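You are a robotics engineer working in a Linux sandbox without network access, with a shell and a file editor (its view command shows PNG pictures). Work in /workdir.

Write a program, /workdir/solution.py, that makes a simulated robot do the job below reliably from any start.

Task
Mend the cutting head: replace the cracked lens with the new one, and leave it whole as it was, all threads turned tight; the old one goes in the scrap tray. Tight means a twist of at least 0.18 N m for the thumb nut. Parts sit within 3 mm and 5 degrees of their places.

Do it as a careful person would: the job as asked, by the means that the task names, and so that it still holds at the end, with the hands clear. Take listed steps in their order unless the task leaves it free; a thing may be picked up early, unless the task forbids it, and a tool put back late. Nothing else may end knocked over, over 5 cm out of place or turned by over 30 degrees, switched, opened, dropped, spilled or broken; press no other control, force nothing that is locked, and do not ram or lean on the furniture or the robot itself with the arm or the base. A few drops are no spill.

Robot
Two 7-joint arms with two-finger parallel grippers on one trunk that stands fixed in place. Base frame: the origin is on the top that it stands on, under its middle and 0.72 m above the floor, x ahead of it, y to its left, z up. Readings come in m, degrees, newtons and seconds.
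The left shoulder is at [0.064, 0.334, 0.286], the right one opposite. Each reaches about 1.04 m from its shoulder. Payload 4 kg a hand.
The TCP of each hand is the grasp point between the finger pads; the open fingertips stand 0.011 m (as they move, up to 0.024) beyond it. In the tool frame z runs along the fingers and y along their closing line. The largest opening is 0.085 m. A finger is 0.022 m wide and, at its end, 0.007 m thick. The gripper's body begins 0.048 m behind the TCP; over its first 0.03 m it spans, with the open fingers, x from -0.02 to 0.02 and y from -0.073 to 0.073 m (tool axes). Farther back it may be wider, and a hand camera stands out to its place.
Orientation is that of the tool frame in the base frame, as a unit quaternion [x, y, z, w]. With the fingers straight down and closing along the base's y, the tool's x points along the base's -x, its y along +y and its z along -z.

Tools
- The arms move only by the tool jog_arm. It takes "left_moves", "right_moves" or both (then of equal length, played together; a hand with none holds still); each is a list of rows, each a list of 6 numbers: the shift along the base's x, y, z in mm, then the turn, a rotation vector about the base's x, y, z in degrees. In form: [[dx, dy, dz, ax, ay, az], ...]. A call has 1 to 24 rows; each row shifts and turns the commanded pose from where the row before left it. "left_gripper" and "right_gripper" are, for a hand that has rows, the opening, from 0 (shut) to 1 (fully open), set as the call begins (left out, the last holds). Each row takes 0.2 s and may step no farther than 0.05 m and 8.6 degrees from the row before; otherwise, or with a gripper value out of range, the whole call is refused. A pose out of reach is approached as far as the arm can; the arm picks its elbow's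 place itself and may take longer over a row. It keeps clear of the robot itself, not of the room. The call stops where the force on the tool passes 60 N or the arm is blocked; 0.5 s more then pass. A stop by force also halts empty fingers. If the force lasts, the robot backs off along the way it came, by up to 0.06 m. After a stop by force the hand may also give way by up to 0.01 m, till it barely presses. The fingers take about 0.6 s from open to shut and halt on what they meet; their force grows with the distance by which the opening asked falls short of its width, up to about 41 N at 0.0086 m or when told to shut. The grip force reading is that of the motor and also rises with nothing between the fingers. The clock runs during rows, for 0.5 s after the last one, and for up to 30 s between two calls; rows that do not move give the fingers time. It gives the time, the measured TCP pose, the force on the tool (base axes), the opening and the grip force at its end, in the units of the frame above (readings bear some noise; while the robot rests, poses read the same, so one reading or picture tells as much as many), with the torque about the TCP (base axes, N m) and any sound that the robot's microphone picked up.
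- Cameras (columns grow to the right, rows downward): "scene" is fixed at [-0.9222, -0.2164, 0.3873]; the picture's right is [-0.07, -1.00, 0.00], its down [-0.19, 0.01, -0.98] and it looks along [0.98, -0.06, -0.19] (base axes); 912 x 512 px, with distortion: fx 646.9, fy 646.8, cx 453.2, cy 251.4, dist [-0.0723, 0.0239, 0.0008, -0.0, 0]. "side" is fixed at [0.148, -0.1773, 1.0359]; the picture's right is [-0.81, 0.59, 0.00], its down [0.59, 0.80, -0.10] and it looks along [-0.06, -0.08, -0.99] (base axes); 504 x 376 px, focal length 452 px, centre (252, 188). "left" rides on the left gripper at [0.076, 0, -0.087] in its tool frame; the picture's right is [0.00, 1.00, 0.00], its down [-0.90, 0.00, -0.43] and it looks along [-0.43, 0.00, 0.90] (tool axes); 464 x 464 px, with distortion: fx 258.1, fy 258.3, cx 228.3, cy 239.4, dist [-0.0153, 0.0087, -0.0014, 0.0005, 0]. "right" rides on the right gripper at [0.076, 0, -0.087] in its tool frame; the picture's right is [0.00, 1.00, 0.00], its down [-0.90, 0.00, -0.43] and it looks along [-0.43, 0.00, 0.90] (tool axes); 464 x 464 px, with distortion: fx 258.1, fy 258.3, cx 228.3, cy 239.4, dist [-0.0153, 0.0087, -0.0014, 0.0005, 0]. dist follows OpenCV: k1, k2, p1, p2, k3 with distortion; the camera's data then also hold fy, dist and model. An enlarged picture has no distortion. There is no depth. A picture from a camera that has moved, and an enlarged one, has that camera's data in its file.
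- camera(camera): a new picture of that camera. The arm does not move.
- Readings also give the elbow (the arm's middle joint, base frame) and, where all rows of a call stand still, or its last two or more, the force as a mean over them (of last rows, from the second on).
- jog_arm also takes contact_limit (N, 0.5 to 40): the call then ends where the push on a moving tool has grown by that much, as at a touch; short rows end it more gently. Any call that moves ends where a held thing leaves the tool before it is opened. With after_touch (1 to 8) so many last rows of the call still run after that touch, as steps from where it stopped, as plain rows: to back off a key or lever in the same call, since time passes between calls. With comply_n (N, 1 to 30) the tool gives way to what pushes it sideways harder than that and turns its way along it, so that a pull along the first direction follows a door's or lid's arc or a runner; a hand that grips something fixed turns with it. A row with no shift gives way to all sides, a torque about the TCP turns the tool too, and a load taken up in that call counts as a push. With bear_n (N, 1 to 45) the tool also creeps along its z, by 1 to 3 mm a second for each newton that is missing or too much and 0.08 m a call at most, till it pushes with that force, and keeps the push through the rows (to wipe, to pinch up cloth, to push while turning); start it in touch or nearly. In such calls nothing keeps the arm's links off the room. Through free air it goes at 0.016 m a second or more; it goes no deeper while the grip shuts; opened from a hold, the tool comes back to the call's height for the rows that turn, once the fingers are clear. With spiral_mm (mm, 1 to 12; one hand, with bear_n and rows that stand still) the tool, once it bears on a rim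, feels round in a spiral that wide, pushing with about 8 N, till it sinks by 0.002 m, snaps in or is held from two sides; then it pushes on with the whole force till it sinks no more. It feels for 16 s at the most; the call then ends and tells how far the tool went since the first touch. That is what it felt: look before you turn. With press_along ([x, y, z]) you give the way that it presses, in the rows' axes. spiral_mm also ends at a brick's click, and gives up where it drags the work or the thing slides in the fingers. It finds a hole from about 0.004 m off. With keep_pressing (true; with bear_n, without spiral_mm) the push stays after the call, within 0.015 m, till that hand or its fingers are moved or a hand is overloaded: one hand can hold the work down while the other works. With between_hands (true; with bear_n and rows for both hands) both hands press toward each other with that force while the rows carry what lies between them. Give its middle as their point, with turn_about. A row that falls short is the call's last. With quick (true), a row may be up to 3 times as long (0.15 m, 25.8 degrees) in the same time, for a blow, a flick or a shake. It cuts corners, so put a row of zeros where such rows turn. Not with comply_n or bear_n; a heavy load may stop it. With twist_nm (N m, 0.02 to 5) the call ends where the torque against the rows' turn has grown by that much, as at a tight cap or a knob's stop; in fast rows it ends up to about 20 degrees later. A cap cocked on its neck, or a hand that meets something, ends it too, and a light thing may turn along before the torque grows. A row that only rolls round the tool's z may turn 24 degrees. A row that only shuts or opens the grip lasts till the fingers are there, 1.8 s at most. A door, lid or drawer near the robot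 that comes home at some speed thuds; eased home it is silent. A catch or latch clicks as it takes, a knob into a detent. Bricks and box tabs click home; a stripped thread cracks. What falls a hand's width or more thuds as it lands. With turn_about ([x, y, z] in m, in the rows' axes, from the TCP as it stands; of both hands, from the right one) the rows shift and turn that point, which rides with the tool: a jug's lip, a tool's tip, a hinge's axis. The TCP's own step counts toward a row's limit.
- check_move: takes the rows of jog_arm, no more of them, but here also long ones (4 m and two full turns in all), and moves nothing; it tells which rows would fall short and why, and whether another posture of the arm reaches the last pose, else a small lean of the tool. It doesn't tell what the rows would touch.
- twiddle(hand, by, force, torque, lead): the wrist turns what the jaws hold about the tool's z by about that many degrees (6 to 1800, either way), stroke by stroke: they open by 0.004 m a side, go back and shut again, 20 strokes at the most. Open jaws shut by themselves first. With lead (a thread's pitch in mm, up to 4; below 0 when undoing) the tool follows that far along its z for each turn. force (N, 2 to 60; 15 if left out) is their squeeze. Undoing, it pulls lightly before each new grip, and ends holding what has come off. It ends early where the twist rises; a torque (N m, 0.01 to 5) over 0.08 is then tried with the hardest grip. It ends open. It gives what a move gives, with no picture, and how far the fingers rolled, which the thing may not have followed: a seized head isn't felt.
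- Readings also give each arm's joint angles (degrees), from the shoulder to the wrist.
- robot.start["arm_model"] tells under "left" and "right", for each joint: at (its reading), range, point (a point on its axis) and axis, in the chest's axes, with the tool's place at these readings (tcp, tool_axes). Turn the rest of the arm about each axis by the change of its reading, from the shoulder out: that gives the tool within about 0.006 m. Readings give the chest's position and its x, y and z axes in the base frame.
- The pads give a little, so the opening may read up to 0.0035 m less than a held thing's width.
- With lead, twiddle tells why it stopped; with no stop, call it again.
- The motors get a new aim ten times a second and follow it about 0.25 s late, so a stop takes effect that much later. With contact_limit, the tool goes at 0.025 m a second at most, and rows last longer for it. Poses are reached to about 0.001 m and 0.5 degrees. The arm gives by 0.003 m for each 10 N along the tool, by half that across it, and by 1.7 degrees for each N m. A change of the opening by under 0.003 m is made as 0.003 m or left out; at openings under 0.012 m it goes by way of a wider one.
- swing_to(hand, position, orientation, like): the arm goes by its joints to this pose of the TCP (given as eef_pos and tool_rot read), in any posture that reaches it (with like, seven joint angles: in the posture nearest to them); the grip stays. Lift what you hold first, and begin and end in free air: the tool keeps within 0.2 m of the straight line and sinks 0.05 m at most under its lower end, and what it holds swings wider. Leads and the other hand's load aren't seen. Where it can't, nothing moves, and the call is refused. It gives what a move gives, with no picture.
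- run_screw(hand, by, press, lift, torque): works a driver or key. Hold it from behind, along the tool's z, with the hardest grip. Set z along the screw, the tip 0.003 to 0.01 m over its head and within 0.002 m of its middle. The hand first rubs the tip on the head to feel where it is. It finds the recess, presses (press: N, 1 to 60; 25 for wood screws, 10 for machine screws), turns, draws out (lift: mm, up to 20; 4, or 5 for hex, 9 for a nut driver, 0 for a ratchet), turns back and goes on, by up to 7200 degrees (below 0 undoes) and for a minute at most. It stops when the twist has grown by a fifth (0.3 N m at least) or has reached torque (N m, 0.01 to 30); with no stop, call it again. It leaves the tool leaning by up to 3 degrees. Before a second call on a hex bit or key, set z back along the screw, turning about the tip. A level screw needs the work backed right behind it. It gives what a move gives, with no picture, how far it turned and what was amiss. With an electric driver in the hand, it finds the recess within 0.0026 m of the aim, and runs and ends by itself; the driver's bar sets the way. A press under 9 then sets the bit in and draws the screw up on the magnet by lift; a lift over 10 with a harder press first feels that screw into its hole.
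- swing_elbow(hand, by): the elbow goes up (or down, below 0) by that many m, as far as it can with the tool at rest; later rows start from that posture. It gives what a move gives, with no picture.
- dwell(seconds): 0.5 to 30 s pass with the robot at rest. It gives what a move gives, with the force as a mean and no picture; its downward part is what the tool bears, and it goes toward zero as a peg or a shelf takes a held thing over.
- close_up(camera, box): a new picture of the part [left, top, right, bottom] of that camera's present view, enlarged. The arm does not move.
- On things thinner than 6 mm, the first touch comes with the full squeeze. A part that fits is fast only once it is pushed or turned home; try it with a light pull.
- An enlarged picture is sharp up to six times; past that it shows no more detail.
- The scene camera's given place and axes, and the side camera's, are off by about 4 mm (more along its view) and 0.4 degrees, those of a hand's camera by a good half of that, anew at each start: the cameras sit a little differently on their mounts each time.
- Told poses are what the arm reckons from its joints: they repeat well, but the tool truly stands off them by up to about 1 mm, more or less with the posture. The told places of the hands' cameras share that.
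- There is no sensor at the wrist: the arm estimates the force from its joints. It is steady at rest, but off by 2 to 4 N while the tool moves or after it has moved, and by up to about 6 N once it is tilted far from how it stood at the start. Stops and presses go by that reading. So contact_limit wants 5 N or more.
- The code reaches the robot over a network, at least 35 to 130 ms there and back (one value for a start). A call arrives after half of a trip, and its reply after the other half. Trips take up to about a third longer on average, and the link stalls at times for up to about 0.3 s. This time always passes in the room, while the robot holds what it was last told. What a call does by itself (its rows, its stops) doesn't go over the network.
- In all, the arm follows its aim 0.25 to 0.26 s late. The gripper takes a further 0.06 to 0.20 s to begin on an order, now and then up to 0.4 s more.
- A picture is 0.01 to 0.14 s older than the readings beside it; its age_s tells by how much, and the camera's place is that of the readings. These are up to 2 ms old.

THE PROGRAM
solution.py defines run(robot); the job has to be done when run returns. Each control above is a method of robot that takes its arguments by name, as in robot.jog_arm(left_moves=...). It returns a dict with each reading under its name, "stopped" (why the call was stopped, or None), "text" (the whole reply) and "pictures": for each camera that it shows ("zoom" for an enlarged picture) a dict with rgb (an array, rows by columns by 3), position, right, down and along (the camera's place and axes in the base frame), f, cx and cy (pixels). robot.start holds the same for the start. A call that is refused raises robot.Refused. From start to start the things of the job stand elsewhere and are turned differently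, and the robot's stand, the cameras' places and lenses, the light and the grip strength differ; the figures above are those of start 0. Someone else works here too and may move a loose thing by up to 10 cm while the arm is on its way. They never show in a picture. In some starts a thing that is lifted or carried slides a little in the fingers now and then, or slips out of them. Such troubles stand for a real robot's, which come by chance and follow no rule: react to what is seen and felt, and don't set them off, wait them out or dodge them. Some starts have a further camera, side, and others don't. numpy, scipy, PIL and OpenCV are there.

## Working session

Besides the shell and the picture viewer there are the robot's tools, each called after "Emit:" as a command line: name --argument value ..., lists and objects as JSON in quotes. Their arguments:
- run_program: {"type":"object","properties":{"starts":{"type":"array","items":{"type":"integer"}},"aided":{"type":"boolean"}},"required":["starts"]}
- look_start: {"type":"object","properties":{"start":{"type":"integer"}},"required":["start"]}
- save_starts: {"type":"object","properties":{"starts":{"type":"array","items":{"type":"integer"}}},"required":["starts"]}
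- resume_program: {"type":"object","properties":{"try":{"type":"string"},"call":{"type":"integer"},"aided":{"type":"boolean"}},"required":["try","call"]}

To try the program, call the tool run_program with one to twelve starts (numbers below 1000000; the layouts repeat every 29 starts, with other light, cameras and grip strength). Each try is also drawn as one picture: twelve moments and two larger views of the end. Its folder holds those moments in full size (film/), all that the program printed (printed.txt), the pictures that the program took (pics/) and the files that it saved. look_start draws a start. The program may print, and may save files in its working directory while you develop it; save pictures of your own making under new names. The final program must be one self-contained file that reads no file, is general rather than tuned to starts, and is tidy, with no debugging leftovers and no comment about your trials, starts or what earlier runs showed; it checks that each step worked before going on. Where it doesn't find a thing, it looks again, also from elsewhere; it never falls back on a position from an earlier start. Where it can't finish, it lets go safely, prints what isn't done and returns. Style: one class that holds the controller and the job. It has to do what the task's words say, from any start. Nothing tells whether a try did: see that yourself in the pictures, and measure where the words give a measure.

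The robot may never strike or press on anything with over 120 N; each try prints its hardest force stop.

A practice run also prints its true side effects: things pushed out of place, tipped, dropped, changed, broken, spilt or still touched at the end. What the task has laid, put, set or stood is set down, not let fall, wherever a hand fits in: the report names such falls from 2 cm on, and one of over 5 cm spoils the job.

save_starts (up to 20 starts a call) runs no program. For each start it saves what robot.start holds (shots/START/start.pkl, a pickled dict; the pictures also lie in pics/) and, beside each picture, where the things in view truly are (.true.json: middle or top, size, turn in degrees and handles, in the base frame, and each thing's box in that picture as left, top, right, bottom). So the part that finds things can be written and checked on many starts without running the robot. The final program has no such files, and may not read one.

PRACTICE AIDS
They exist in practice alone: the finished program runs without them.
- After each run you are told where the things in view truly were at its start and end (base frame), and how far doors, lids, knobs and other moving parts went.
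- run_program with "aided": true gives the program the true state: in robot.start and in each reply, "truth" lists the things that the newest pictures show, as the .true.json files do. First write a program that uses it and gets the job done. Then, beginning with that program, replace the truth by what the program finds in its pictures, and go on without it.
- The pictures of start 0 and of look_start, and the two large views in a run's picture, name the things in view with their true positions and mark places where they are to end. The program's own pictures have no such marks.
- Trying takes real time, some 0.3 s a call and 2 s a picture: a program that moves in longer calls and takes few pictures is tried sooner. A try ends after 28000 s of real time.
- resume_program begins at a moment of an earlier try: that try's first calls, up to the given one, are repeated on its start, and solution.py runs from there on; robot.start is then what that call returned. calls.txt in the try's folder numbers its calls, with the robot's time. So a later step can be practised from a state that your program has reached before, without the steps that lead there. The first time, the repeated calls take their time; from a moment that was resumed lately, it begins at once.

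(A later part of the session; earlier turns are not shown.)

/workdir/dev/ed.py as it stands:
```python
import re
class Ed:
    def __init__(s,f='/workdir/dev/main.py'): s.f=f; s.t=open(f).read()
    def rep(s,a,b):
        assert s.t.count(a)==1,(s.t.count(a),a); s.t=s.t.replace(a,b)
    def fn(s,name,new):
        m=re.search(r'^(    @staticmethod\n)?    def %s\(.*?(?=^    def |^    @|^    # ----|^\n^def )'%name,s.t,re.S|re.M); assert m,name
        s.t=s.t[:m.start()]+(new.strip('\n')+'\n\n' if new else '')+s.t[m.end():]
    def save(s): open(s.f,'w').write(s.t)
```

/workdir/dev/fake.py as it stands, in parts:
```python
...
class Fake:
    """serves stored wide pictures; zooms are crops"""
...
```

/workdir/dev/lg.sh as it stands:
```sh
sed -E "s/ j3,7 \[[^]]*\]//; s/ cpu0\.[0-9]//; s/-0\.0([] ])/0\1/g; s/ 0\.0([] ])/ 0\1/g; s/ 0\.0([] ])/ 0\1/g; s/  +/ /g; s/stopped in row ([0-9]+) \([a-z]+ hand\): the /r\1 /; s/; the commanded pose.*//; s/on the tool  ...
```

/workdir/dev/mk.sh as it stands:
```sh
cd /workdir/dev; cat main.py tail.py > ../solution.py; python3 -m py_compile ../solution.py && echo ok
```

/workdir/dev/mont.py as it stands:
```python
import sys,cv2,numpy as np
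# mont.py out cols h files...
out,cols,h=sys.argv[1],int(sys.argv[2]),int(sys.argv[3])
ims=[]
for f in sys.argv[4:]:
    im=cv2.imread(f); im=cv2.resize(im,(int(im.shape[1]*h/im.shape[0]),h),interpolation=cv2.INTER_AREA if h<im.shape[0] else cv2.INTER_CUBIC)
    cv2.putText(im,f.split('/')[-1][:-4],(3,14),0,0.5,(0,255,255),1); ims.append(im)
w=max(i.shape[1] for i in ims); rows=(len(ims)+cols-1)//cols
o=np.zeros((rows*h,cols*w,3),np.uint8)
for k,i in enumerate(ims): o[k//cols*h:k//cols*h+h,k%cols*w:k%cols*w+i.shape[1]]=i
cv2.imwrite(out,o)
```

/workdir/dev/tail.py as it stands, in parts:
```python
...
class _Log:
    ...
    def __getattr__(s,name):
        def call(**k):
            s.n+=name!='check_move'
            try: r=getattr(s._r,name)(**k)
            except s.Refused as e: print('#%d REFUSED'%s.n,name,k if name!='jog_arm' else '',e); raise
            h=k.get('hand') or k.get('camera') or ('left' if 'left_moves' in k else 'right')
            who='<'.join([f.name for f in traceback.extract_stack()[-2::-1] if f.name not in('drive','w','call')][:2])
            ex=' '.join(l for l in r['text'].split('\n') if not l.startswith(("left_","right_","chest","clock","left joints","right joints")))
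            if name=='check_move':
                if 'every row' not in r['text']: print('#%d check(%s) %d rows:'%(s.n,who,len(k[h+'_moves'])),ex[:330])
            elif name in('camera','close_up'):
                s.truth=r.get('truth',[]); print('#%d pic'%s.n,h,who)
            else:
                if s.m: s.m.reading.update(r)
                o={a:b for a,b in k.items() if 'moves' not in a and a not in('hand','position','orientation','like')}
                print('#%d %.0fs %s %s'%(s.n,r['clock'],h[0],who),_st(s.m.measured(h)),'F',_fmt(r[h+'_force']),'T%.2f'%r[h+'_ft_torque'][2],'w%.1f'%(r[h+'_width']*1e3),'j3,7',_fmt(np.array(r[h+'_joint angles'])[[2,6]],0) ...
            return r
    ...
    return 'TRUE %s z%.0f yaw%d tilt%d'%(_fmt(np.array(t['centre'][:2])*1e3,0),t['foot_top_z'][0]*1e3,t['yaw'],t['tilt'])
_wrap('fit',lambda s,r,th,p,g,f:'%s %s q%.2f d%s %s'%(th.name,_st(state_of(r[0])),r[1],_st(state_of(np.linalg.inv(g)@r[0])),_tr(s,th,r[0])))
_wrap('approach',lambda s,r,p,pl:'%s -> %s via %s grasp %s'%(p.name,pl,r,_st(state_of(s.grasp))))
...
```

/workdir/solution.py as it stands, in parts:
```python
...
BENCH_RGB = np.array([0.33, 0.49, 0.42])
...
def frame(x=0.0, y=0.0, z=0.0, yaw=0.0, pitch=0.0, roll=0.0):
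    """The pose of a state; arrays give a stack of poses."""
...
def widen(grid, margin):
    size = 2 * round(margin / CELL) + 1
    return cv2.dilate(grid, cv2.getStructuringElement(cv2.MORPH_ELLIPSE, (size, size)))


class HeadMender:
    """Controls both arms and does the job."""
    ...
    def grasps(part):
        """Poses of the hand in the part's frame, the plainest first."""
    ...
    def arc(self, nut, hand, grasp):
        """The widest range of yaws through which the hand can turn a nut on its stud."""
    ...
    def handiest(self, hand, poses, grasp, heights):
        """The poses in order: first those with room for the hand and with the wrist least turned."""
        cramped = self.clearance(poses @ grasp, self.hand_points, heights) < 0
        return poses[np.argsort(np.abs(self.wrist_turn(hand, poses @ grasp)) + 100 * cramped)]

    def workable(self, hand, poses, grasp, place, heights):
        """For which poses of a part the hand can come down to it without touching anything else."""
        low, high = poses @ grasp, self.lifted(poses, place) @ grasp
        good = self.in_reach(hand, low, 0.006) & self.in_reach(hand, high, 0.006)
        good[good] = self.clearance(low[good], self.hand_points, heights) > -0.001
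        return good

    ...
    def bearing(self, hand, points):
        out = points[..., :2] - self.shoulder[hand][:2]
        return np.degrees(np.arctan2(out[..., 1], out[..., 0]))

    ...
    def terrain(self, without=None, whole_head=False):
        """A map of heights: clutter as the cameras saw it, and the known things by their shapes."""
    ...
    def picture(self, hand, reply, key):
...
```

View /tmp/m.png

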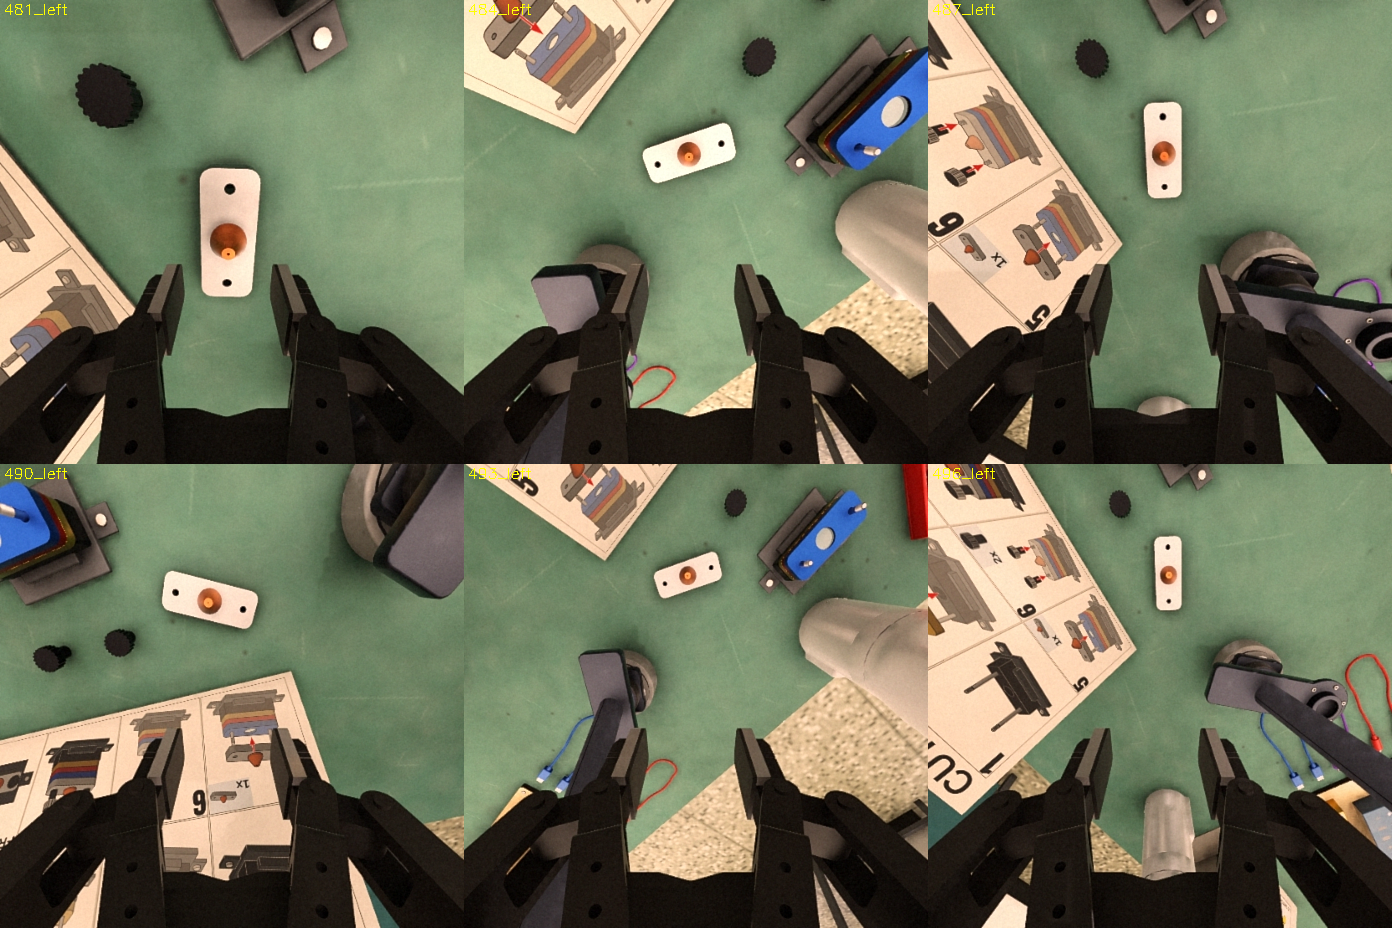

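```bash
cd /workdir; cat dev/fake.py dev/t3.py dev/tr.py; cat > /tmp/a.py <<'E'
import cv2,numpy as np,glob,sys
B=np.array([0.33,0.49,0.42])
for run in sorted(glob.glob('runs/012_*')):
  for hand in ('left','right'):
    fs=sorted(glob.glob(run+'/pics/*_%s.png'%hand))
    out=[]
    for f in fs[1:2]+fs[4:5]+fs[-7:-6]:
        rgb=cv2.imread(f)[...,::-1].astype(np.float32)/255
        h,s,v=cv2.split(cv2.cvtColor(rgb,cv2.COLOR_RGB2HSV)); b=(abs(h-152)<26)&(s>.15)&(v>.15); b2=(abs(h-145)<60)&(s>.1)&(v>.15)
        out.append('%s %.2f/%.2f %s %s'%(f[-13:-4],b.mean(),b2.mean(),np.round(np.median(rgb[b],0),2),np.round(np.median(rgb[b2],0),2)))
    print(run[9:],' | '.join(out))
E
python3 /tmp/a.py
```

```text
import numpy as np, cv2, json, glob, pickle, time, sys
import main as M
from vis import load
from tr import truth,start
from scipy.spatial.transform import Rotation
np.set_printoptions(precision=3,suppress=True,linewidth=200)
class Fake:
    """serves stored wide pictures; zooms are crops"""
    Refused=KeyError
    def __init__(s,L): s.start=start(L); s.cur={}
    def set(s,hand,f): s.cur[hand]=load(f)
    def base(s,hand):
        p=s.cur[hand]; y=p['right']; z=0.902*p['along']-0.432*p['down']; x=np.cross(y,z); R=np.c_[x,y,z]
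        return {hand+'_eef_pos':p['position']-R@[.076,0,-.087],hand+'_tool_rot':Rotation.from_matrix(R).as_quat(),hand+'_joint angles':[0]*7}
    def camera(s,camera): return dict(s.base(camera),pictures={camera:s.cur[camera]})
    def close_up(s,camera,box):
        p=dict(s.cur[camera]); k=464/(box[2]-box[0])
        p['rgb']=cv2.warpAffine(p['rgb'],np.array([[k,0,-k*box[0]],[0,k,-k*box[1]]]),(464,464),flags=cv2.INTER_CUBIC)
        p['f']*=k;p['fy']*=k;p['cx']=(p['cx']-box[0])*k;p['cy']=(p['cy']-box[1])*k
        return dict(s.base(camera),pictures={'zoom':p})
from fake import *
of=M.HeadMender.fit
Q=[]
def fit(s,*a):
    r=of(s,*a); Q.append(round(r[1],2)); return r
M.HeadMender.fit=fit
sets=[(int(d.split('start')[1])%29,sorted(glob.glob(d+'/pics/00[45]_*.png'))) for d in sorted(glob.glob('../runs/010_*'))]
for L,fs in sets:
    r=Fake(L); m=M.HeadMender(r); T={t['name']:t for t in truth(L)}
    for f in fs:
        hand=f.split('_')[-1][:-4]; r.set(hand,f); t0=time.time(); p=m.look(hand); out=[]
        for th,n in((m.head,'nozzle block'),(m.new_lens,'new lens'),(m.tray,'scrap tray')):
            Q.clear(); ok=m.find(th,p)
            e=''
            if ok and n in T: s=M.state_of(th.pose); e=((s[:2]-T[n]['centre'][:2])*1000).round(1),round((s[3]-T[n]['yaw']+90)%180-90,1)
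            out.append('%s %s %s %s'%(n[:6],'OK' if ok else '--',[float(q) for q in Q],'%s %s'%e if e else ''))
        print(L,hand,' | '.join(out),round(time.time()-t0,1))
for h in('left','right'):
  for f in(-25,25,40): print(h,f,M.state_of(m.forward(h,M.FOLDED+[f,0,0,0,0,0,0])))
import pickle,json,glob,numpy as np
def truth(s):
    T={}
    for f in sorted(glob.glob(f'/workdir/shots/{s}/pics/*.true.json')):
        cam=f.split('_')[-1].split('.')[0]
        for t in json.load(open(f))['things']:
            key=(t['name'],tuple(t.get('centre',t.get('top'))))
            e=T.setdefault(key,dict(t,cams={}))
            if 'box' in t: e['cams'][cam]=t['box']
    return list(T.values())
def start(s): return pickle.load(open(f'/workdir/shots/{s}/start.pkl','rb'))
start0 /005_left 0.24/0.26 [0.29 0.44 0.38] [0.29 0.44 0.38] | /025_left 0.48/0.49 [0.3  0.45 0.38] [0.3  0.45 0.38] | /000_left 0.31/0.38 [0.31 0.47 0.4 ] [0.3  0.46 0.39]
start0 007_right 0.34/0.34 [0.37 0.55 0.47] [0.37 0.55 0.47]
start1 /005_left 0.41/0.42 [0.35 0.49 0.41] [0.35 0.49 0.41] | /032_left 0.45/0.46 [0.38 0.52 0.44] [0.38 0.51 0.44] | /000_left 0.22/0.22 [0.3  0.43 0.36] [0.3  0.43 0.36]
start1 009_right 0.34/0.37 [0.31 0.45 0.37] [0.31 0.45 0.37] | 214_right 0.44/0.45 [0.33 0.48 0.4 ] [0.33 0.48 0.4 ] | 000_right 0.37/0.38 [0.3  0.44 0.37] [0.3  0.44 0.37]
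start10 /005_left 0.25/0.27 [0.38 0.55 0.45] [0.38 0.54 0.45] | /026_left 0.55/0.57 [0.41 0.58 0.48] [0.41 0.58 0.48] | /000_left 0.33/0.33 [0.35 0.52 0.43] [0.35 0.52 0.42]
start10 006_right 0.29/0.30 [0.42 0.58 0.49] [0.42 0.58 0.49]
start11 /005_left 0.25/0.27 [0.36 0.51 0.43] [0.36 0.51 0.43] | /025_left 0.56/0.57 [0.35 0.49 0.41] [0.35 0.49 0.41] | /000_left 0.25/0.26 [0.31 0.45 0.36] [0.31 0.44 0.36]
start11 007_right 0.32/0.35 [0.34 0.51 0.45] [0.34 0.51 0.45]
start12 /005_left 0.31/0.32 [0.4  0.57 0.49] [0.4  0.56 0.49] | /025_left 0.51/0.52 [0.35 0.51 0.44] [0.35 0.51 0.44] | /000_left 0.23/0.27 [0.35 0.52 0.44] [0.33 0.5  0.42]
start12 007_right 0.27/0.29 [0.33 0.51 0.45] [0.33 0.51 0.45]
start17 /005_left 0.33/0.34 [0.38 0.56 0.48] [0.38 0.56 0.48] | /025_left 0.37/0.38 [0.31 0.46 0.39] [0.31 0.46 0.39] | /000_left 0.32/0.39 [0.34 0.52 0.44] [0.33 0.51 0.43]
start17 006_right 0.27/0.28 [0.2  0.31 0.25] [0.2  0.31 0.25]
start2 /005_left 0.24/0.44 [0.28 0.45 0.43] [0.32 0.47 0.44] | /025_left 0.49/0.55 [0.3  0.48 0.45] [0.3  0.47 0.45] | /000_left 0.27/0.54 [0.29 0.47 0.45] [0.31 0.47 0.44]
start2 007_right 0.31/0.38 [0.32 0.5  0.47] [0.32 0.51 0.47]
start20 /005_left 0.39/0.40 [0.31 0.49 0.4 ] [0.31 0.48 0.4 ]
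start20 009_right 0.34/0.38 [0.25 0.4  0.34] [0.25 0.4  0.34] | 025_right 0.54/0.54 [0.28 0.43 0.36] [0.28 0.43 0.36] | 000_right 0.39/0.40 [0.26 0.4  0.34] [0.26 0.4  0.34]
start24 /005_left 0.00/0.28 [0.21 0.29 0.26] [0.4  0.48 0.36] | /025_left 0.00/0.46 [nan nan nan] [0.45 0.54 0.41] | /496_left 0.01/0.40 [0.24 0.36 0.31] [0.47 0.55 0.42]
start24 006_right 0.28/0.30 [0.34 0.49 0.41] [0.34 0.49 0.41]
start28 /005_left 0.39/0.41 [0.33 0.48 0.4 ] [0.33 0.48 0.4 ] | /033_left 0.50/0.51 [0.33 0.47 0.4 ] [0.33 0.46 0.4 ] | /000_left 0.32/0.33 [0.32 0.46 0.39] [0.32 0.46 0.39]
start28 008_right 0.32/0.35 [0.4  0.58 0.5 ] [0.4  0.58 0.5 ] | 210_right 0.54/0.55 [0.42 0.6  0.52] [0.42 0.6  0.51] | 008_right 0.32/0.35 [0.4  0.58 0.5 ] [0.4  0.58 0.5 ]
start4 /005_left 0.36/0.38 [0.31 0.45 0.37] [0.31 0.44 0.37]
start4 009_right 0.34/0.37 [0.31 0.47 0.38] [0.31 0.47 0.38] | 025_right 0.50/0.51 [0.34 0.51 0.41] [0.34 0.5  0.41] | 016_right 0.22/0.26 [0.37 0.56 0.45] [0.38 0.56 0.45]
start8 /005_left 0.30/0.33 [0.35 0.51 0.43] [0.34 0.5  0.42] | /024_left 0.50/0.51 [0.36 0.51 0.44] [0.35 0.51 0.44] | /005_left 0.30/0.33 [0.35 0.51 0.43] [0.34 0.5  0.42]
start8 009_right 0.51/0.53 [0.35 0.51 0.42] [0.35 0.51 0.41]
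numpy/_core/fromnumeric.py:3860: RuntimeWarning: Mean of empty slice.
  return _methods._mean(a, axis=axis, dtype=dtype,
numpy/_core/_methods.py:136: RuntimeWarning: invalid value encountered in divide
  ret = um.true_divide(
```

```bash
cd /workdir; cat > /tmp/a.py <<'E'
import cv2,numpy as np,glob,sys
B=np.array([0.33,0.49,0.42])
R=[]
for f in sorted(glob.glob('shots/*/pics/000_*.png'))+sorted(glob.glob('runs/010*/pics/000_*.png')):
    if 'scene' in f: continue
    rgb=cv2.GaussianBlur(cv2.imread(f)[...,::-1].astype(np.float32)/255,(0,0),2)
    L=np.log((rgb+1e-3)/B); tint=L@[-.5,1,-.5]; warm=L@[1,0,-1]
    b=(abs(tint)<0.14)&(abs(warm)<0.6)&(rgb[...,1]>0.2)
    if b.mean()>0.02: R.append((np.median(tint[b]),np.median(warm[b]),np.median(L[b][:,1]),b.mean(),np.subtract(*np.percentile(warm[b],[90,10])),np.subtract(*np.percentile(tint[b],[90,10]))))
    else: print(f,b.mean())
R=np.array(R); print(len(R)); print(np.percentile(R,[0,2,10,50,90,98,100],axis=0).round(2))
E
python3 /tmp/a.py
```

```text
123
[[-0.03 -0.19 -0.5   0.13  0.06  0.04]
 [-0.02 -0.13 -0.34  0.18  0.06  0.05]
 [-0.01 -0.06 -0.19  0.22  0.07  0.05]
 [ 0.01  0.02 -0.07  0.31  0.15  0.07]
 [ 0.03  0.08  0.05  0.39  0.48  0.12]
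 [ 0.03  0.14  0.18  0.44  0.79  0.19]
 [ 0.04  0.33  0.22  0.54  0.92  0.2 ]]
```

```bash
cd /workdir/dev; cat > /tmp/e.py <<'E'
from ed import Ed
e=Ed()
e.rep("""            hue, saturation, value = cv2.split(cv2.cvtColor(rgb, cv2.COLOR_RGB2HSV))
            bench = (np.abs(hue - 152) < 26) & (saturation > 0.15) & (value > 0.15)
""","""            cast = np.log(np.maximum(rgb, 0.1) / BENCH_RGB)
            bench = (np.abs(cast @ (-0.5, 1, -0.5)) < 0.1) & (np.abs(cast @ (1, 0, -1)) < 0.6)
""")
e.rep("""        picture['rgb'] = rgb * self.balance.get(hand, 1)
""","""        gains = self.balance.get(hand, np.ones(3, np.float32))
        picture['rgb'] = np.minimum(rgb * gains, gains.min())
""")
e.fn('seatings','''
    def seatings(self, part, hand, grasp):
        seat = self.head.pose @ part.seat
        if part.is_nut:
            yaws = max(self.arcs(part, hand, grasp, 0.012), key=len, default=[])
            return frame(*seat[:3, 3], np.mean(yaws) + np.array([0, -25, 25])) if len(yaws) > 12 else []
        poses = seat @ frame(yaw=np.array([0, 180]))
        heights = self.terrain(without=self.head)
        return self.handiest(hand, poses[self.workable(hand, poses, grasp, 'head', heights)], grasp,
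                             widen(heights, 0.012))
''')
e.fn('arc','''
    def arcs(self, nut, hand, grasp, margin):
        """The runs of yaws through which the hand can turn a nut on its stud, a margin off the robot's body."""
        x, y, z = (self.head.pose @ nut.seat)[:3, 3]
        yaws = self.bearing(hand, np.array([x, y])) + np.arange(-145, 146, 5)
        heights = self.terrain(without=self.head)
        heights = np.maximum(widen(heights, margin), widen(heights * (heights < 1), 0.008))
        good = self.workable(hand, frame(x, y, z, yaws), grasp, 'head', heights)
        return [yaws[list(run)] for fits, run in itertools.groupby(range(len(yaws)), good.__getitem__) if fits]

    def stroke_ends(self, nut):
        """The two yaws between which the hand, as it stands, turns the nut."""
        yaw = self.aim[self.hand][3]
        yaws = min(self.arcs(nut, self.hand, self.plain_grasp(nut), 0), key=lambda yaws: np.abs(yaws - yaw).min())
        return np.clip(yaws[[0, -1]], yaw - 110, yaw + 110)

    def plain_grasp(self, part):
        """The present grasp as it was meant, before the part slid."""
        return min(self.grasps(part), key=lambda grasp: np.abs(grasp - self.grasp)[:3, :3].sum())
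''')
e.t=e.t.replace("low, high = self.arc(nut, self.hand, self.grasp)","low, high = self.stroke_ends(nut)")
e.rep("self.grasp = min(self.grasps(nut), key=lambda grasp: np.abs(grasp - self.grasp)[:3, :3].sum())","self.grasp = self.plain_grasp(nut)")
e.rep(", undo=True","")
e.save()
E
PYTHONPATH=. python3 /tmp/e.py
python3 - <<'E'
t=open('/workdir/dev/tail.py').read()
t=t.replace("s.n+=name!='check_move'","s.n+=1").replace("s.n=0;","s.n=0; s.p=0;").replace("print('#%d pic'%s.n,h,who)","s.p+=1; print('#%d pic %d'%(s.n,s.p),h,who)")
t=t.replace("'%s %s q%.2f d%s %s'%(th.name,","'p%d %s %s q%.2f d%s %s'%(s.robot.p,th.name,")
open('/workdir/dev/tail.py','w').write(t)
E
cat > pic.py <<'E'
import sys,glob,subprocess
run=sys.argv[1]; fs=sorted(glob.glob('/workdir/runs/%s/pics/*.png'%run),key=lambda f:int(f.split('/')[-1].split('_')[0])); fs=[f for f in fs if '/000_' not in f]
sel=[fs[int(k)-1] if int(k)>0 else fs[int(k)] for k in sys.argv[2:]]
print(len(fs),[f.split('/')[-1] for f in sel])
subprocess.run(['python3','/workdir/dev/mont.py','/tmp/m.png',str(min(3,len(sel))),'400']+sel)
E
sh mk.sh; python3 -c "import ast;ast.parse(open('/workdir/solution.py').read())"; ls ../runs/012_start24/pics/*.png | wc -l; grep -c " pic " ../runs/012_start24/log.txt
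cat > /tmp/t.py <<'E'
from fake import *
r=Fake(0); m=M.HeadMender(r); m.relief[:]=0; m.head.pose=M.frame(.177,-.276,0,135)
for n in m.nuts:
  for g in m.grasps(n)[:3]:
    print([(a[0].round(),a[-1].round()) for a in m.arcs(n,'left',g,0.012)],[(a[0].round(),a[-1].round()) for a in m.arcs(n,'left',g,0)],len(m.seatings(n,'left',g)))
E
PYTHONPATH=. python3 /tmp/t.py | sed 's/np.float64//g'
```

```text
ok
54
50Traceback (most recent call last):
  File "/tmp/t.py", line 1, in <module>
    from fake import *
  File "/workdir/dev/fake.py", line 1, in <module>
    import numpy as np, cv2, json, glob, pickle, time, sys
ModuleNotFoundError: No module named 'cv2'
```

```bash
cd /workdir/dev; echo $PYTHONPATH; cp /tmp/t.py t_.py; python3 t_.py | sed 's/np.float64//g'; grep -n "stroke_ends" main.py
```

```text
[((-226.0), (-226.0)), ((-196.0), (-181.0)), ((-96.0), (-86.0)), ((-56.0), (-46.0)), ((-16.0), (64.0))] [((-226.0), (-171.0)), ((-101.0), (64.0))] 3
[((-226.0), (-221.0)), ((-206.0), (-181.0)), ((-96.0), (-66.0)), ((-51.0), (-41.0)), ((-6.0), (-1.0))] [((-226.0), (-171.0)), ((-106.0), (64.0))] 0
[((-226.0), (-221.0)), ((-186.0), (-181.0)), ((-96.0), (-91.0)), ((-51.0), (-41.0)), ((-26.0), (64.0))] [((-226.0), (-176.0)), ((-106.0), (64.0))] 3
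[((-223.0), (-198.0)), ((-133.0), (67.0))] [((-223.0), (-188.0)), ((-173.0), (-163.0)), ((-148.0), (67.0))] 3
[((-223.0), (-193.0)), ((-138.0), (67.0))] [((-223.0), (67.0))] 3
[((-223.0), (-203.0)), ((-133.0), (67.0))] [((-223.0), (-193.0)), ((-138.0), (67.0))] 3
384:        low, high = self.stroke_ends(nut)
399:        low, high = self.stroke_ends(nut)
521:    def stroke_ends(self, nut):
```

```bash
cd /workdir/dev; cat > e_.py <<'E'
from ed import Ed
e=Ed()
e.fn('seatings','''
    def seatings(self, part, hand, grasp):
        seat = self.head.pose @ part.seat
        if part.is_nut:
            low, high = self.arc(part, hand, grasp)
            return frame(*seat[:3, 3], (low + high) / 2 + np.array([0, -25, 25])) if high - low > 60 else []
        poses = seat @ frame(yaw=np.array([0, 180]))
        heights = self.terrain(without=self.head)
        return self.handiest(hand, poses[self.workable(hand, poses, grasp, 'head', heights)], grasp,
                             widen(heights, 0.012))
''')
e.fn('arcs','''
    def arc(self, nut, hand, grasp):
        """The widest range of yaws through which the hand can turn a nut on its stud."""
        x, y, z = (self.head.pose @ nut.seat)[:3, 3]
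        yaws = self.bearing(hand, np.array([x, y])) + np.arange(-150, 151, 5)
        good = self.workable(hand, frame(x, y, z, yaws), grasp, 'head', widen(self.terrain(without=self.head), 0.008))
        runs = [list(run) for fits, run in itertools.groupby(range(len(yaws)), good.__getitem__) if fits]
        run = max(runs, key=len, default=[0])
        trim = max(len(run) - 45, 0) // 2
        return yaws[run[trim]], yaws[run[-1 - trim]]
''')
e.fn('stroke_ends','')
e.t=e.t.replace("low, high = self.stroke_ends(nut)","low, high = self.arc(nut, self.hand, self.plain_grasp(nut))")
e.save()
E
python3 e_.py; cat > t_.py <<'E'
from fake import *
r=Fake(0); m=M.HeadMender(r); m.relief[:]=0
for d in (-.002,0,.002):
 m.head.pose=M.frame(.177+d,-.276+d,0,135)
 for n in m.nuts:
    print([np.round(m.arc(n,'left',g)) for g in m.grasps(n)[:3]])
E
python3 t_.py; sh mk.sh
```

```text
[array([-22.,  68.]), array([-102.,  -37.]), array([-62.,  68.])]
[array([-138.,   72.]), array([-143.,   72.]), array([-133.,   72.])]
[array([-101.,   69.]), array([-101.,  -31.]), array([-66.,  69.])]
[array([-138.,   72.]), array([-188.,   32.]), array([-138.,   72.])]
[array([-101.,   69.]), array([-101.,   29.]), array([-101.,   69.])]
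[array([-138.,   72.]), array([-188.,   32.]), array([-138.,   72.])]
ok
```

Emit:
run_program --starts '[0,2,10,11,12,17,13,22,27,23,5,9]' --aided true

```text
start 0: the program ran to its end; ended at 950 s after 716 calls; force stops 0; side effects: none; picture: runs/013_start0/film.png
truly, at the start (base frame, m): new lens middle [0.023, -0.177, 0.006], turned 125.0 degrees; spacer plate middle [0.177, -0.276, 0.053], turned -45.0 degrees; window cell middle [0.177, -0.276, 0.064], turned -45.0 degrees; nozzle block middle [0.177, -0.276, 0.086], turned -45.0 degrees; thumb nut middle [0.153, -0.252, 0.101], turned -45.0 degrees; thumb nut middle [0.201, -0.3, 0.101], turned -45.0 degrees; cracked lens middle [0.177, -0.276, 0.042], turned -45.0 degrees; scrap top [0.308, -0.414, 0.004], turned -81.0 degrees; leaflet middle [0.275, 0.002, 0.133], turned -38.0 degrees; scrap tray middle [0.308, -0.414, 0.015], turned -81.0 degrees
truly, at the end (base frame, m): new lens middle [0.176, -0.276, 0.042], turned 135.0 degrees; spacer plate middle [0.177, -0.276, 0.053], turned -45.0 degrees; window cell middle [0.177, -0.276, 0.064], turned -45.0 degrees; nozzle block middle [0.177, -0.275, 0.086], turned -45.0 degrees; thumb nut middle [0.153, -0.252, 0.101], turned -107.0 degrees; thumb nut middle [0.201, -0.3, 0.101], turned -128.0 degrees; cracked lens middle [0.306, -0.414, 0.01], turned -81.0 degrees; scrap top [0.308, -0.414, 0.004], turned -81.0 degrees; leaflet middle [0.275, 0.002, 0.133], turned -38.0 degrees
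The cutting head is mended.

start 2: the program ran to its end; ended at 604 s after 484 calls; force stops 0; side effects: none; picture: runs/013_start2/film.png
truly, at the start (base frame, m): new lens middle [0.092, -0.187, 0.006], turned -124.0 degrees; spacer plate middle [0.177, -0.276, 0.053], turned -45.0 degrees; window cell middle [0.177, -0.276, 0.064], turned -45.0 degrees; nozzle block middle [0.177, -0.276, 0.086], turned -45.0 degrees; thumb nut middle [0.153, -0.252, 0.101], turned -45.0 degrees; thumb nut middle [0.201, -0.3, 0.101], turned -45.0 degrees; cracked lens middle [0.177, -0.276, 0.042], turned -45.0 degrees; scrap top [0.31, -0.364, 0.004], turned -78.0 degrees; leaflet middle [0.348, -0.026, 0.133], turned -28.0 degrees; scrap tray middle [0.31, -0.364, 0.015], turned -78.0 degrees
truly, at the end (base frame, m): new lens middle [0.177, -0.276, 0.042], turned -45.0 degrees; spacer plate middle [0.177, -0.276, 0.053], turned -45.0 degrees; window cell middle [0.177, -0.276, 0.064], turned -45.0 degrees; nozzle block middle [0.177, -0.276, 0.087], turned -45.0 degrees; thumb nut middle [0.209, -0.111, 0.013], turned 34.0 degrees; thumb nut middle [0.2, -0.151, 0.018], turned -148.0 degrees; cracked lens middle [0.31, -0.365, 0.01], turned -78.0 degrees; scrap top [0.309, -0.364, 0.004], turned -78.0 degrees; leaflet middle [0.348, -0.026, 0.133], turned -28.0 degrees
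Not done: the first thumb nut is not on the head; the second thumb nut is not on the head; the first thumb nut is not tightened; the second thumb nut is not tightened.

start 10: the program ran to its end; ended at 501 s after 377 calls; force stops 0; side effects: none; picture: runs/013_start10/film.png
truly, at the start (base frame, m): new lens middle [0.1, -0.208, 0.006], turned 58.0 degrees; spacer plate middle [0.177, -0.276, 0.053], turned -45.0 degrees; window cell middle [0.177, -0.276, 0.064], turned -45.0 degrees; nozzle block middle [0.177, -0.276, 0.086], turned -45.0 degrees; thumb nut middle [0.153, -0.252, 0.101], turned -45.0 degrees; thumb nut middle [0.201, -0.3, 0.101], turned -45.0 degrees; cracked lens middle [0.177, -0.276, 0.042], turned -45.0 degrees; scrap top [0.408, -0.381, 0.004], turned -28.0 degrees; leaflet middle [0.334, -0.039, 0.133], turned -46.0 degrees; scrap tray middle [0.408, -0.381, 0.015], turned -28.0 degrees
truly, at the end (base frame, m): new lens middle [0.1, -0.208, 0.006], turned 58.0 degrees; spacer plate middle [0.299, -0.313, 0.005], turned -105.0 degrees; window cell middle [0.038, -0.15, 0.006], turned -105.0 degrees; nozzle block middle [0.15, -0.101, 0.017], turned -45.0 degrees; thumb nut middle [0.275, -0.237, 0.018], turned -148.0 degrees; thumb nut middle [0.225, -0.175, 0.018], turned 38.0 degrees; cracked lens middle [0.398, -0.376, 0.01], turned -58.0 degrees; scrap top [0.408, -0.381, 0.004], turned -28.0 degrees; leaflet middle [0.334, -0.039, 0.133], turned -46.0 degrees
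Not done: the new lens is not on the head; the spacer plate is not on the head; the window cell is not on the head; the nozzle block is not on the head; the first thumb nut is not on the head; the second thumb nut is not on the head; the first thumb nut is not tightened; the second thumb nut is not tightened.

start 11: the program ran to its end; ended at 967 s after 753 calls; force stops 0; side effects: none; picture: runs/013_start11/film.png
truly, at the start (base frame, m): new lens middle [0.046, -0.147, 0.006], turned -174.0 degrees; spacer plate middle [0.177, -0.276, 0.053], turned -45.0 degrees; window cell middle [0.177, -0.276, 0.064], turned -45.0 degrees; nozzle block middle [0.177, -0.276, 0.086], turned -45.0 degrees; thumb nut middle [0.153, -0.252, 0.101], turned -45.0 degrees; thumb nut middle [0.201, -0.3, 0.101], turned -45.0 degrees; cracked lens middle [0.177, -0.276, 0.042], turned -45.0 degrees; scrap top [0.361, -0.354, 0.004], turned -75.0 degrees; leaflet middle [0.385, -0.026, 0.133], turned -39.0 degrees; scrap tray middle [0.361, -0.354, 0.015], turned -75.0 degrees
truly, at the end (base frame, m): new lens middle [0.177, -0.276, 0.042], turned -45.0 degrees; spacer plate middle [0.177, -0.276, 0.053], turned -45.0 degrees; window cell middle [0.177, -0.276, 0.064], turned -45.0 degrees; nozzle block middle [0.177, -0.276, 0.086], turned -45.0 degrees; thumb nut middle [0.153, -0.252, 0.101], turned -104.0 degrees; thumb nut middle [0.201, -0.3, 0.101], turned -127.0 degrees; cracked lens middle [0.361, -0.356, 0.01], turned -75.0 degrees; scrap top [0.361, -0.354, 0.004], turned -75.0 degrees; leaflet middle [0.385, -0.026, 0.133], turned -39.0 degrees
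The cutting head is mended.

start 12: the program ran to its end; ended at 470 s after 365 calls; force stops 0; side effects: none; picture: runs/013_start12/film.png
truly, at the start (base frame, m): new lens middle [0.017, -0.181, 0.006], turned -14.0 degrees; spacer plate middle [0.177, -0.276, 0.053], turned -45.0 degrees; window cell middle [0.177, -0.276, 0.064], turned -45.0 degrees; nozzle block middle [0.177, -0.276, 0.086], turned -45.0 degrees; thumb nut middle [0.153, -0.252, 0.101], turned -45.0 degrees; thumb nut middle [0.201, -0.3, 0.101], turned -45.0 degrees; cracked lens middle [0.177, -0.276, 0.042], turned -45.0 degrees; scrap top [0.274, -0.501, 0.004], turned -69.0 degrees; leaflet middle [0.434, -0.159, 0.133], turned -58.0 degrees; scrap tray middle [0.274, -0.501, 0.015], turned -69.0 degrees
truly, at the end (base frame, m): new lens middle [0.017, -0.181, 0.006], turned -14.0 degrees; spacer plate middle [0.177, -0.276, 0.053], turned -45.0 degrees; window cell middle [0.179, -0.273, 0.095], turned -39.0 degrees; nozzle block middle [0.313, -0.301, 0.017], turned -75.0 degrees; thumb nut middle [0.251, -0.201, 0.018], turned -117.0 degrees; thumb nut middle [0.2, -0.15, 0.018], turned -144.0 degrees; cracked lens middle [0.177, -0.276, 0.042], turned -45.0 degrees; scrap top [0.274, -0.501, 0.004], turned -69.0 degrees
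Not done: the new lens is not on the head; the window cell is not on the head; the nozzle block is not on the head; the first thumb nut is not on the head; the second thumb nut is not on the head; the first thumb nut is not tightened; the second thumb nut is not tightened; the cracked lens is not in the scrap tray.

start 17: the program ran to its end; ended at 489 s after 379 calls; force stops 0; side effects: none; picture: runs/013_start17/film.png
truly, at the start (base frame, m): new lens middle [0.162, -0.37, 0.006], turned -173.0 degrees; spacer plate middle [0.177, -0.276, 0.053], turned -45.0 degrees; window cell middle [0.177, -0.276, 0.064], turned -45.0 degrees; nozzle block middle [0.177, -0.276, 0.086], turned -45.0 degrees; thumb nut middle [0.153, -0.252, 0.101], turned -45.0 degrees; thumb nut middle [0.201, -0.3, 0.101], turned -45.0 degrees; cracked lens middle [0.177, -0.276, 0.042], turned -45.0 degrees; scrap top [0.269, -0.481, 0.004], turned -57.0 degrees; leaflet middle [0.37, -0.158, 0.133], turned -32.0 degrees; scrap tray middle [0.269, -0.481, 0.015], turned -57.0 degrees
truly, at the end (base frame, m): new lens middle [0.162, -0.37, 0.006], turned -173.0 degrees; spacer plate middle [-0.113, -0.125, 0.005], turned -105.0 degrees; window cell middle [-0.05, -0.163, 0.006], turned -105.0 degrees; nozzle block middle [0.037, -0.15, 0.017], turned -105.0 degrees; thumb nut middle [0.299, -0.327, 0.018], turned -100.0 degrees; thumb nut middle [0.112, -0.163, 0.018], turned -174.0 degrees; cracked lens middle [0.267, -0.48, 0.01], turned 123.0 degrees; scrap top [0.269, -0.481, 0.004], turned -57.0 degrees
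Not done: the new lens is not on the head; the spacer plate is not on the head; the window cell is not on the head; the nozzle block is not on the head; the first thumb nut is not on the head; the second thumb nut is not on the head; the first thumb nut is not tightened; the second thumb nut is not tightened.

start 13: the program ran to its end; ended at 983 s after 794 calls; force stops 0; side effects: none; picture: runs/013_start13/film.png
truly, at the start (base frame, m): new lens middle [0.042, -0.184, 0.006], turned 2.0 degrees; spacer plate middle [0.177, -0.276, 0.053], turned -45.0 degrees; window cell middle [0.177, -0.276, 0.064], turned -45.0 degrees; nozzle block middle [0.177, -0.276, 0.086], turned -45.0 degrees; thumb nut middle [0.153, -0.252, 0.101], turned -45.0 degrees; thumb nut middle [0.201, -0.3, 0.101], turned -45.0 degrees; cracked lens middle [0.177, -0.276, 0.042], turned -45.0 degrees; scrap top [0.292, -0.442, 0.004], turned -34.0 degrees; leaflet middle [0.422, -0.183, 0.133], turned -60.0 degrees; scrap tray middle [0.292, -0.442, 0.015], turned -34.0 degrees
truly, at the end (base frame, m): new lens middle [0.176, -0.276, 0.042], turned 135.0 degrees; spacer plate middle [0.177, -0.276, 0.053], turned -45.0 degrees; window cell middle [0.177, -0.275, 0.064], turned -45.0 degrees; nozzle block middle [0.177, -0.276, 0.086], turned -45.0 degrees; thumb nut middle [0.153, -0.252, 0.101], turned 20.0 degrees; thumb nut middle [0.201, -0.3, 0.101], turned -107.0 degrees; cracked lens middle [0.291, -0.441, 0.01], turned 116.0 degrees; scrap top [0.292, -0.442, 0.004], turned -34.0 degrees
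The cutting head is mended.

start 22: the program ran to its end; ended at 563 s after 402 calls; force stops 0; side effects: none; picture: runs/013_start22/film.png
truly, at the start (base frame, m): new lens middle [0.061, -0.179, 0.006], turned 99.0 degrees; spacer plate middle [0.177, -0.276, 0.053], turned -45.0 degrees; window cell middle [0.177, -0.276, 0.064], turned -45.0 degrees; nozzle block middle [0.177, -0.276, 0.086], turned -45.0 degrees; thumb nut middle [0.153, -0.252, 0.101], turned -45.0 degrees; thumb nut middle [0.201, -0.3, 0.101], turned -45.0 degrees; cracked lens middle [0.177, -0.276, 0.042], turned -45.0 degrees; scrap top [0.291, -0.432, 0.004], turned -31.0 degrees; leaflet middle [0.47, -0.122, 0.133], turned -60.0 degrees; scrap tray middle [0.291, -0.432, 0.015], turned -31.0 degrees
truly, at the end (base frame, m): new lens middle [0.176, -0.276, 0.042], turned 135.0 degrees; spacer plate middle [0.176, -0.276, 0.053], turned 135.0 degrees; window cell middle [0.287, -0.128, 0.006], turned -45.0 degrees; nozzle block middle [0.174, -0.116, 0.017], turned -75.0 degrees; thumb nut middle [0.249, -0.19, 0.018], turned 120.0 degrees; thumb nut middle [0.299, -0.278, 0.018], turned 5.0 degrees; cracked lens middle [0.282, -0.428, 0.01], turned -59.0 degrees; scrap top [0.291, -0.432, 0.004], turned -31.0 degrees
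Not done: the window cell is not on the head; the nozzle block is not on the head; the first thumb nut is not on the head; the second thumb nut is not on the head; the first thumb nut is not tightened; the second thumb nut is not tightened.

start 27: the program ran to its end; ended at 390 s after 309 calls; force stops 0; side effects: none; picture: runs/013_start27/film.png
truly, at the start (base frame, m): new lens middle [0.052, -0.16, 0.006], turned 37.0 degrees; spacer plate middle [0.177, -0.276, 0.053], turned -45.0 degrees; window cell middle [0.177, -0.276, 0.064], turned -45.0 degrees; nozzle block middle [0.177, -0.276, 0.086], turned -45.0 degrees; thumb nut middle [0.153, -0.252, 0.101], turned -45.0 degrees; thumb nut middle [0.201, -0.3, 0.101], turned -45.0 degrees; cracked lens middle [0.177, -0.276, 0.042], turned -45.0 degrees; scrap top [0.271, -0.498, 0.004], turned -54.0 degrees; leaflet middle [0.491, -0.108, 0.133], turned -28.0 degrees; scrap tray middle [0.271, -0.498, 0.015], turned -54.0 degrees
truly, at the end (base frame, m): new lens middle [0.052, -0.16, 0.006], turned 37.0 degrees; spacer plate middle [0.177, -0.276, 0.053], turned -45.0 degrees; window cell middle [0.177, -0.276, 0.064], turned -45.0 degrees; nozzle block middle [0.177, -0.276, 0.087], turned -45.0 degrees; thumb nut middle [0.216, -0.181, 0.018], turned -92.0 degrees; thumb nut middle [0.245, -0.15, 0.013], turned 59.0 degrees; cracked lens middle [0.177, -0.276, 0.042], turned -45.0 degrees; scrap top [0.271, -0.498, 0.004], turned -54.0 degrees
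Not done: the new lens is not on the head; the first thumb nut is not on the head; the second thumb nut is not on the head; the first thumb nut is not tightened; the second thumb nut is not tightened; the cracked lens is not in the scrap tray.

start 23: the program ran to its end; ended at 914 s after 768 calls; force stops 0; side effects: none; picture: runs/013_start23/film.png
truly, at the start (base frame, m): new lens middle [0.028, -0.138, 0.006], turned 119.0 degrees; spacer plate middle [0.177, -0.276, 0.053], turned -45.0 degrees; window cell middle [0.177, -0.276, 0.064], turned -45.0 degrees; nozzle block middle [0.177, -0.276, 0.086], turned -45.0 degrees; thumb nut middle [0.153, -0.252, 0.101], turned -45.0 degrees; thumb nut middle [0.201, -0.3, 0.101], turned -45.0 degrees; cracked lens middle [0.177, -0.276, 0.042], turned -45.0 degrees; scrap top [0.251, -0.462, 0.004], turned -21.0 degrees; leaflet middle [0.412, -0.114, 0.133], turned -66.0 degrees; scrap tray middle [0.251, -0.462, 0.015], turned -21.0 degrees
truly, at the end (base frame, m): new lens middle [0.176, -0.276, 0.042], turned 135.0 degrees; spacer plate middle [0.177, -0.276, 0.053], turned -45.0 degrees; window cell middle [0.177, -0.276, 0.064], turned -45.0 degrees; nozzle block middle [0.177, -0.276, 0.086], turned -45.0 degrees; thumb nut middle [0.153, -0.252, 0.101], turned -103.0 degrees; thumb nut middle [0.201, -0.3, 0.101], turned -144.0 degrees; cracked lens middle [0.252, -0.46, 0.01], turned 129.0 degrees; scrap top [0.251, -0.462, 0.004], turned -21.0 degrees
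The cutting head is mended.

start 5: the program ran to its end; ended at 801 s after 567 calls; force stops 0; side effects: none; picture: runs/013_start5/film.png
truly, at the start (base frame, m): new lens middle [0.297, 0.155, 0.006], turned 37.0 degrees; spacer plate middle [0.22, 0.22, 0.053], turned 90.0 degrees; window cell middle [0.22, 0.22, 0.064], turned 90.0 degrees; nozzle block middle [0.22, 0.22, 0.086], turned 90.0 degrees; thumb nut middle [0.22, 0.186, 0.101], turned 90.0 degrees; thumb nut middle [0.22, 0.254, 0.101], turned 90.0 degrees; cracked lens middle [0.22, 0.22, 0.042], turned 90.0 degrees; scrap top [0.264, 0.433, 0.004], turned 107.0 degrees; scrap tray middle [0.264, 0.433, 0.015], turned 107.0 degrees
truly, at the end (base frame, m): new lens middle [0.22, 0.22, 0.042], turned -90.0 degrees; spacer plate middle [0.22, 0.22, 0.053], turned 90.0 degrees; window cell middle [0.22, 0.22, 0.064], turned 90.0 degrees; nozzle block middle [0.22, 0.221, 0.086], turned 90.0 degrees; thumb nut middle [0.22, 0.186, 0.101], turned 128.0 degrees; thumb nut middle [0.22, 0.254, 0.101], turned 111.0 degrees; cracked lens middle [0.265, 0.423, 0.01], turned 77.0 degrees; scrap top [0.264, 0.433, 0.004], turned 107.0 degrees; red lead middle [0.32, -0.268, 0.003]; purple lead middle [0.24, -0.268, 0.003]; red plug middle [0.341, -0.376, 0.006], turned 180.0 degrees; red plug middle [0.299, -0.376, 0.006], turned 180.0 degrees; purple plug middle [0.261, -0.379, 0.006], turned 180.0 degrees; purple plug middle [0.219, -0.379, 0.006], turned 180.0 degrees; blue lead middle [0.16, -0.268, 0.003]; blue plug middle [0.181, -0.378, 0.007], turned 180.0 degrees
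The cutting head is mended.

start 9: the program ran to its end; ended at 238 s after 191 calls; force stops 0; side effects: none; picture: runs/013_start9/film.png
truly, at the start (base frame, m): new lens middle [0.272, -0.165, 0.006], turned -143.0 degrees; spacer plate middle [0.22, 0.07, 0.053], turned 90.0 degrees; window cell middle [0.22, 0.07, 0.064], turned 90.0 degrees; nozzle block middle [0.22, 0.07, 0.086], turned 90.0 degrees; thumb nut middle [0.22, 0.036, 0.101], turned 90.0 degrees; thumb nut middle [0.22, 0.104, 0.101], turned 90.0 degrees; cracked lens middle [0.22, 0.07, 0.042], turned 90.0 degrees; scrap top [0.21, 0.263, 0.004], turned 101.0 degrees; scrap tray middle [0.21, 0.263, 0.015], turned 101.0 degrees
truly, at the end (base frame, m): new lens middle [0.272, -0.165, 0.006], turned -143.0 degrees; spacer plate middle [0.22, 0.07, 0.053], turned 90.0 degrees; window cell middle [0.22, 0.07, 0.064], turned 90.0 degrees; nozzle block middle [0.22, 0.07, 0.087], turned 90.0 degrees; thumb nut middle [0.22, 0.036, 0.101], turned 90.0 degrees; thumb nut middle [0.351, 0.062, 0.013], turned -123.0 degrees; cracked lens middle [0.22, 0.07, 0.042], turned 90.0 degrees; scrap top [0.21, 0.263, 0.004], turned 101.0 degrees; scrap tray middle [0.21, 0.263, 0.015], turned 101.0 degrees; blue plug middle [0.139, -0.528, 0.007], turned 180.0 degrees; blue plug middle [0.181, -0.528, 0.007], turned 180.0 degrees
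Not done: the new lens is not on the head; the first thumb nut is not on the head; the first thumb nut is not tightened; the second thumb nut is not tightened; the cracked lens is not in the scrap tray.
```

```bash
cd /workdir; for s in 2 27 9; do echo "=== $s"; sh dev/lg.sh runs/013_start$s/log.txt | grep -B7 -A2 "left the tool" | cut -c1-190; done; for s in 0 10 11 13 17 22 23 5; do echo "== $s"; grep -c "left the tool" runs/013_start$s/log.txt; grep "Stopped\|search" runs/013_start$s/log.txt | grep -v pic | head -3; done
```

```text
=== 2
=== 27
#149 check(first_short<stroke) 12 rows: left hand would fall short: row 12 (row 12: the arm would meet the other arm; short by 0 m and 6.0 degrees; no clear posture reaches the last pose fro
#150 192s l turn<regrip [151.5 -248.2 134.0 -68.8 0.1 0.1] F [-0.3 0.3 -0.7] T0.06 w34.3 
#151 194s l grip<take_hold [151.1 -248.2 134.0 -68.8 0.1 0.1] F [-0.4 0.4 -0.5] T0.10 w25.5 
#153 196s l turn<unscrew [153.3 -248.9 134.7 68.0 0.4 -0.3] F [2.9 -2.0 0.7] T-0.40 w25.5 
#154 197s l comes_free<unscrew [151.9 -248.1 138.3 68.7 0.4 -0.3] F [0.6 -0.1 0.9] T0.19 w25.5 
#155 199s l rise<pick [151.1 -247.8 154.2 68.2 0.1 -0.2] F [0.6 0.8 -0.7] T-0.05 w25.5 
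 > pick first thumb nut True
#157 204s l follow<travel [224.5 -175.0 100.2 -73.2 -0.1 0.2] F [-0.6 -0.1 -0.2] T0.15 w0.0 STOP r22 held thing left the tool
#158 205s l grip<release [224.6 -174.9 100.2 -73.1 -0.1 0.2] F [-0.8 -0.4 -0.1] T0.10 w44.4 
 > put first thumb nut bench now None
=== 9
#107 169s l glide<align [221.0 103.8 134.6 -164.1 0.2 0.1] F [0.0 1.2 1.6] T0.22 w34.4 
#108 170s l grip<take_hold [221.3 103.7 134.9 -164.1 0 -0.3] F [0.3 -0.6 2.4] T0.08 w25.6 
#110 174s l turn<unscrew [220.2 103.2 135.0 55.7 -0.1 -0.3] F [1.5 2.9 4.9] T0.13 w25.6 
#111 175s l comes_free<unscrew [221.3 103.1 138.5 55.5 -0.1 -0.3] F [0.7 -0.4 0.5] T0.01 w25.6 
#112 177s l rise<pick [221.0 103.6 155.1 55.5 -0.1 -0.2] F [0.8 0.8 -0.7] T0.16 w25.6 
 > pick first thumb nut True
#113 178s l raise_elbow<travel [221.1 103.4 155.0 55.5 -0.1 -0.2] F [2.6 -1.2 0.2] T0.12 w25.6 left hand out of reach, approached as far as the arm can: row 1
#115 180s l follow<travel [258.0 97.7 183.5 42.1 -0.1 0] F [1.2 1.9 1.2] T0.03 w0.0 STOP r6 held thing left the tool
#116 181s l grip<release [257.9 97.6 183.6 42.2 -0.1 -0.1] F [0.0 0.3 1.3] T0.12 w44.4 
 > put first thumb nut bench now None
== 0
0
== 10
0
Stopped: neither hand gets at the new lens.
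== 11
1
== 13
0
== 17
0
Stopped: neither hand gets at the new lens.
== 22
1
   > search spacer plate cpu0.2
Stopped: the spacer plate does not sit in its place.
== 23
0
== 5
0
```

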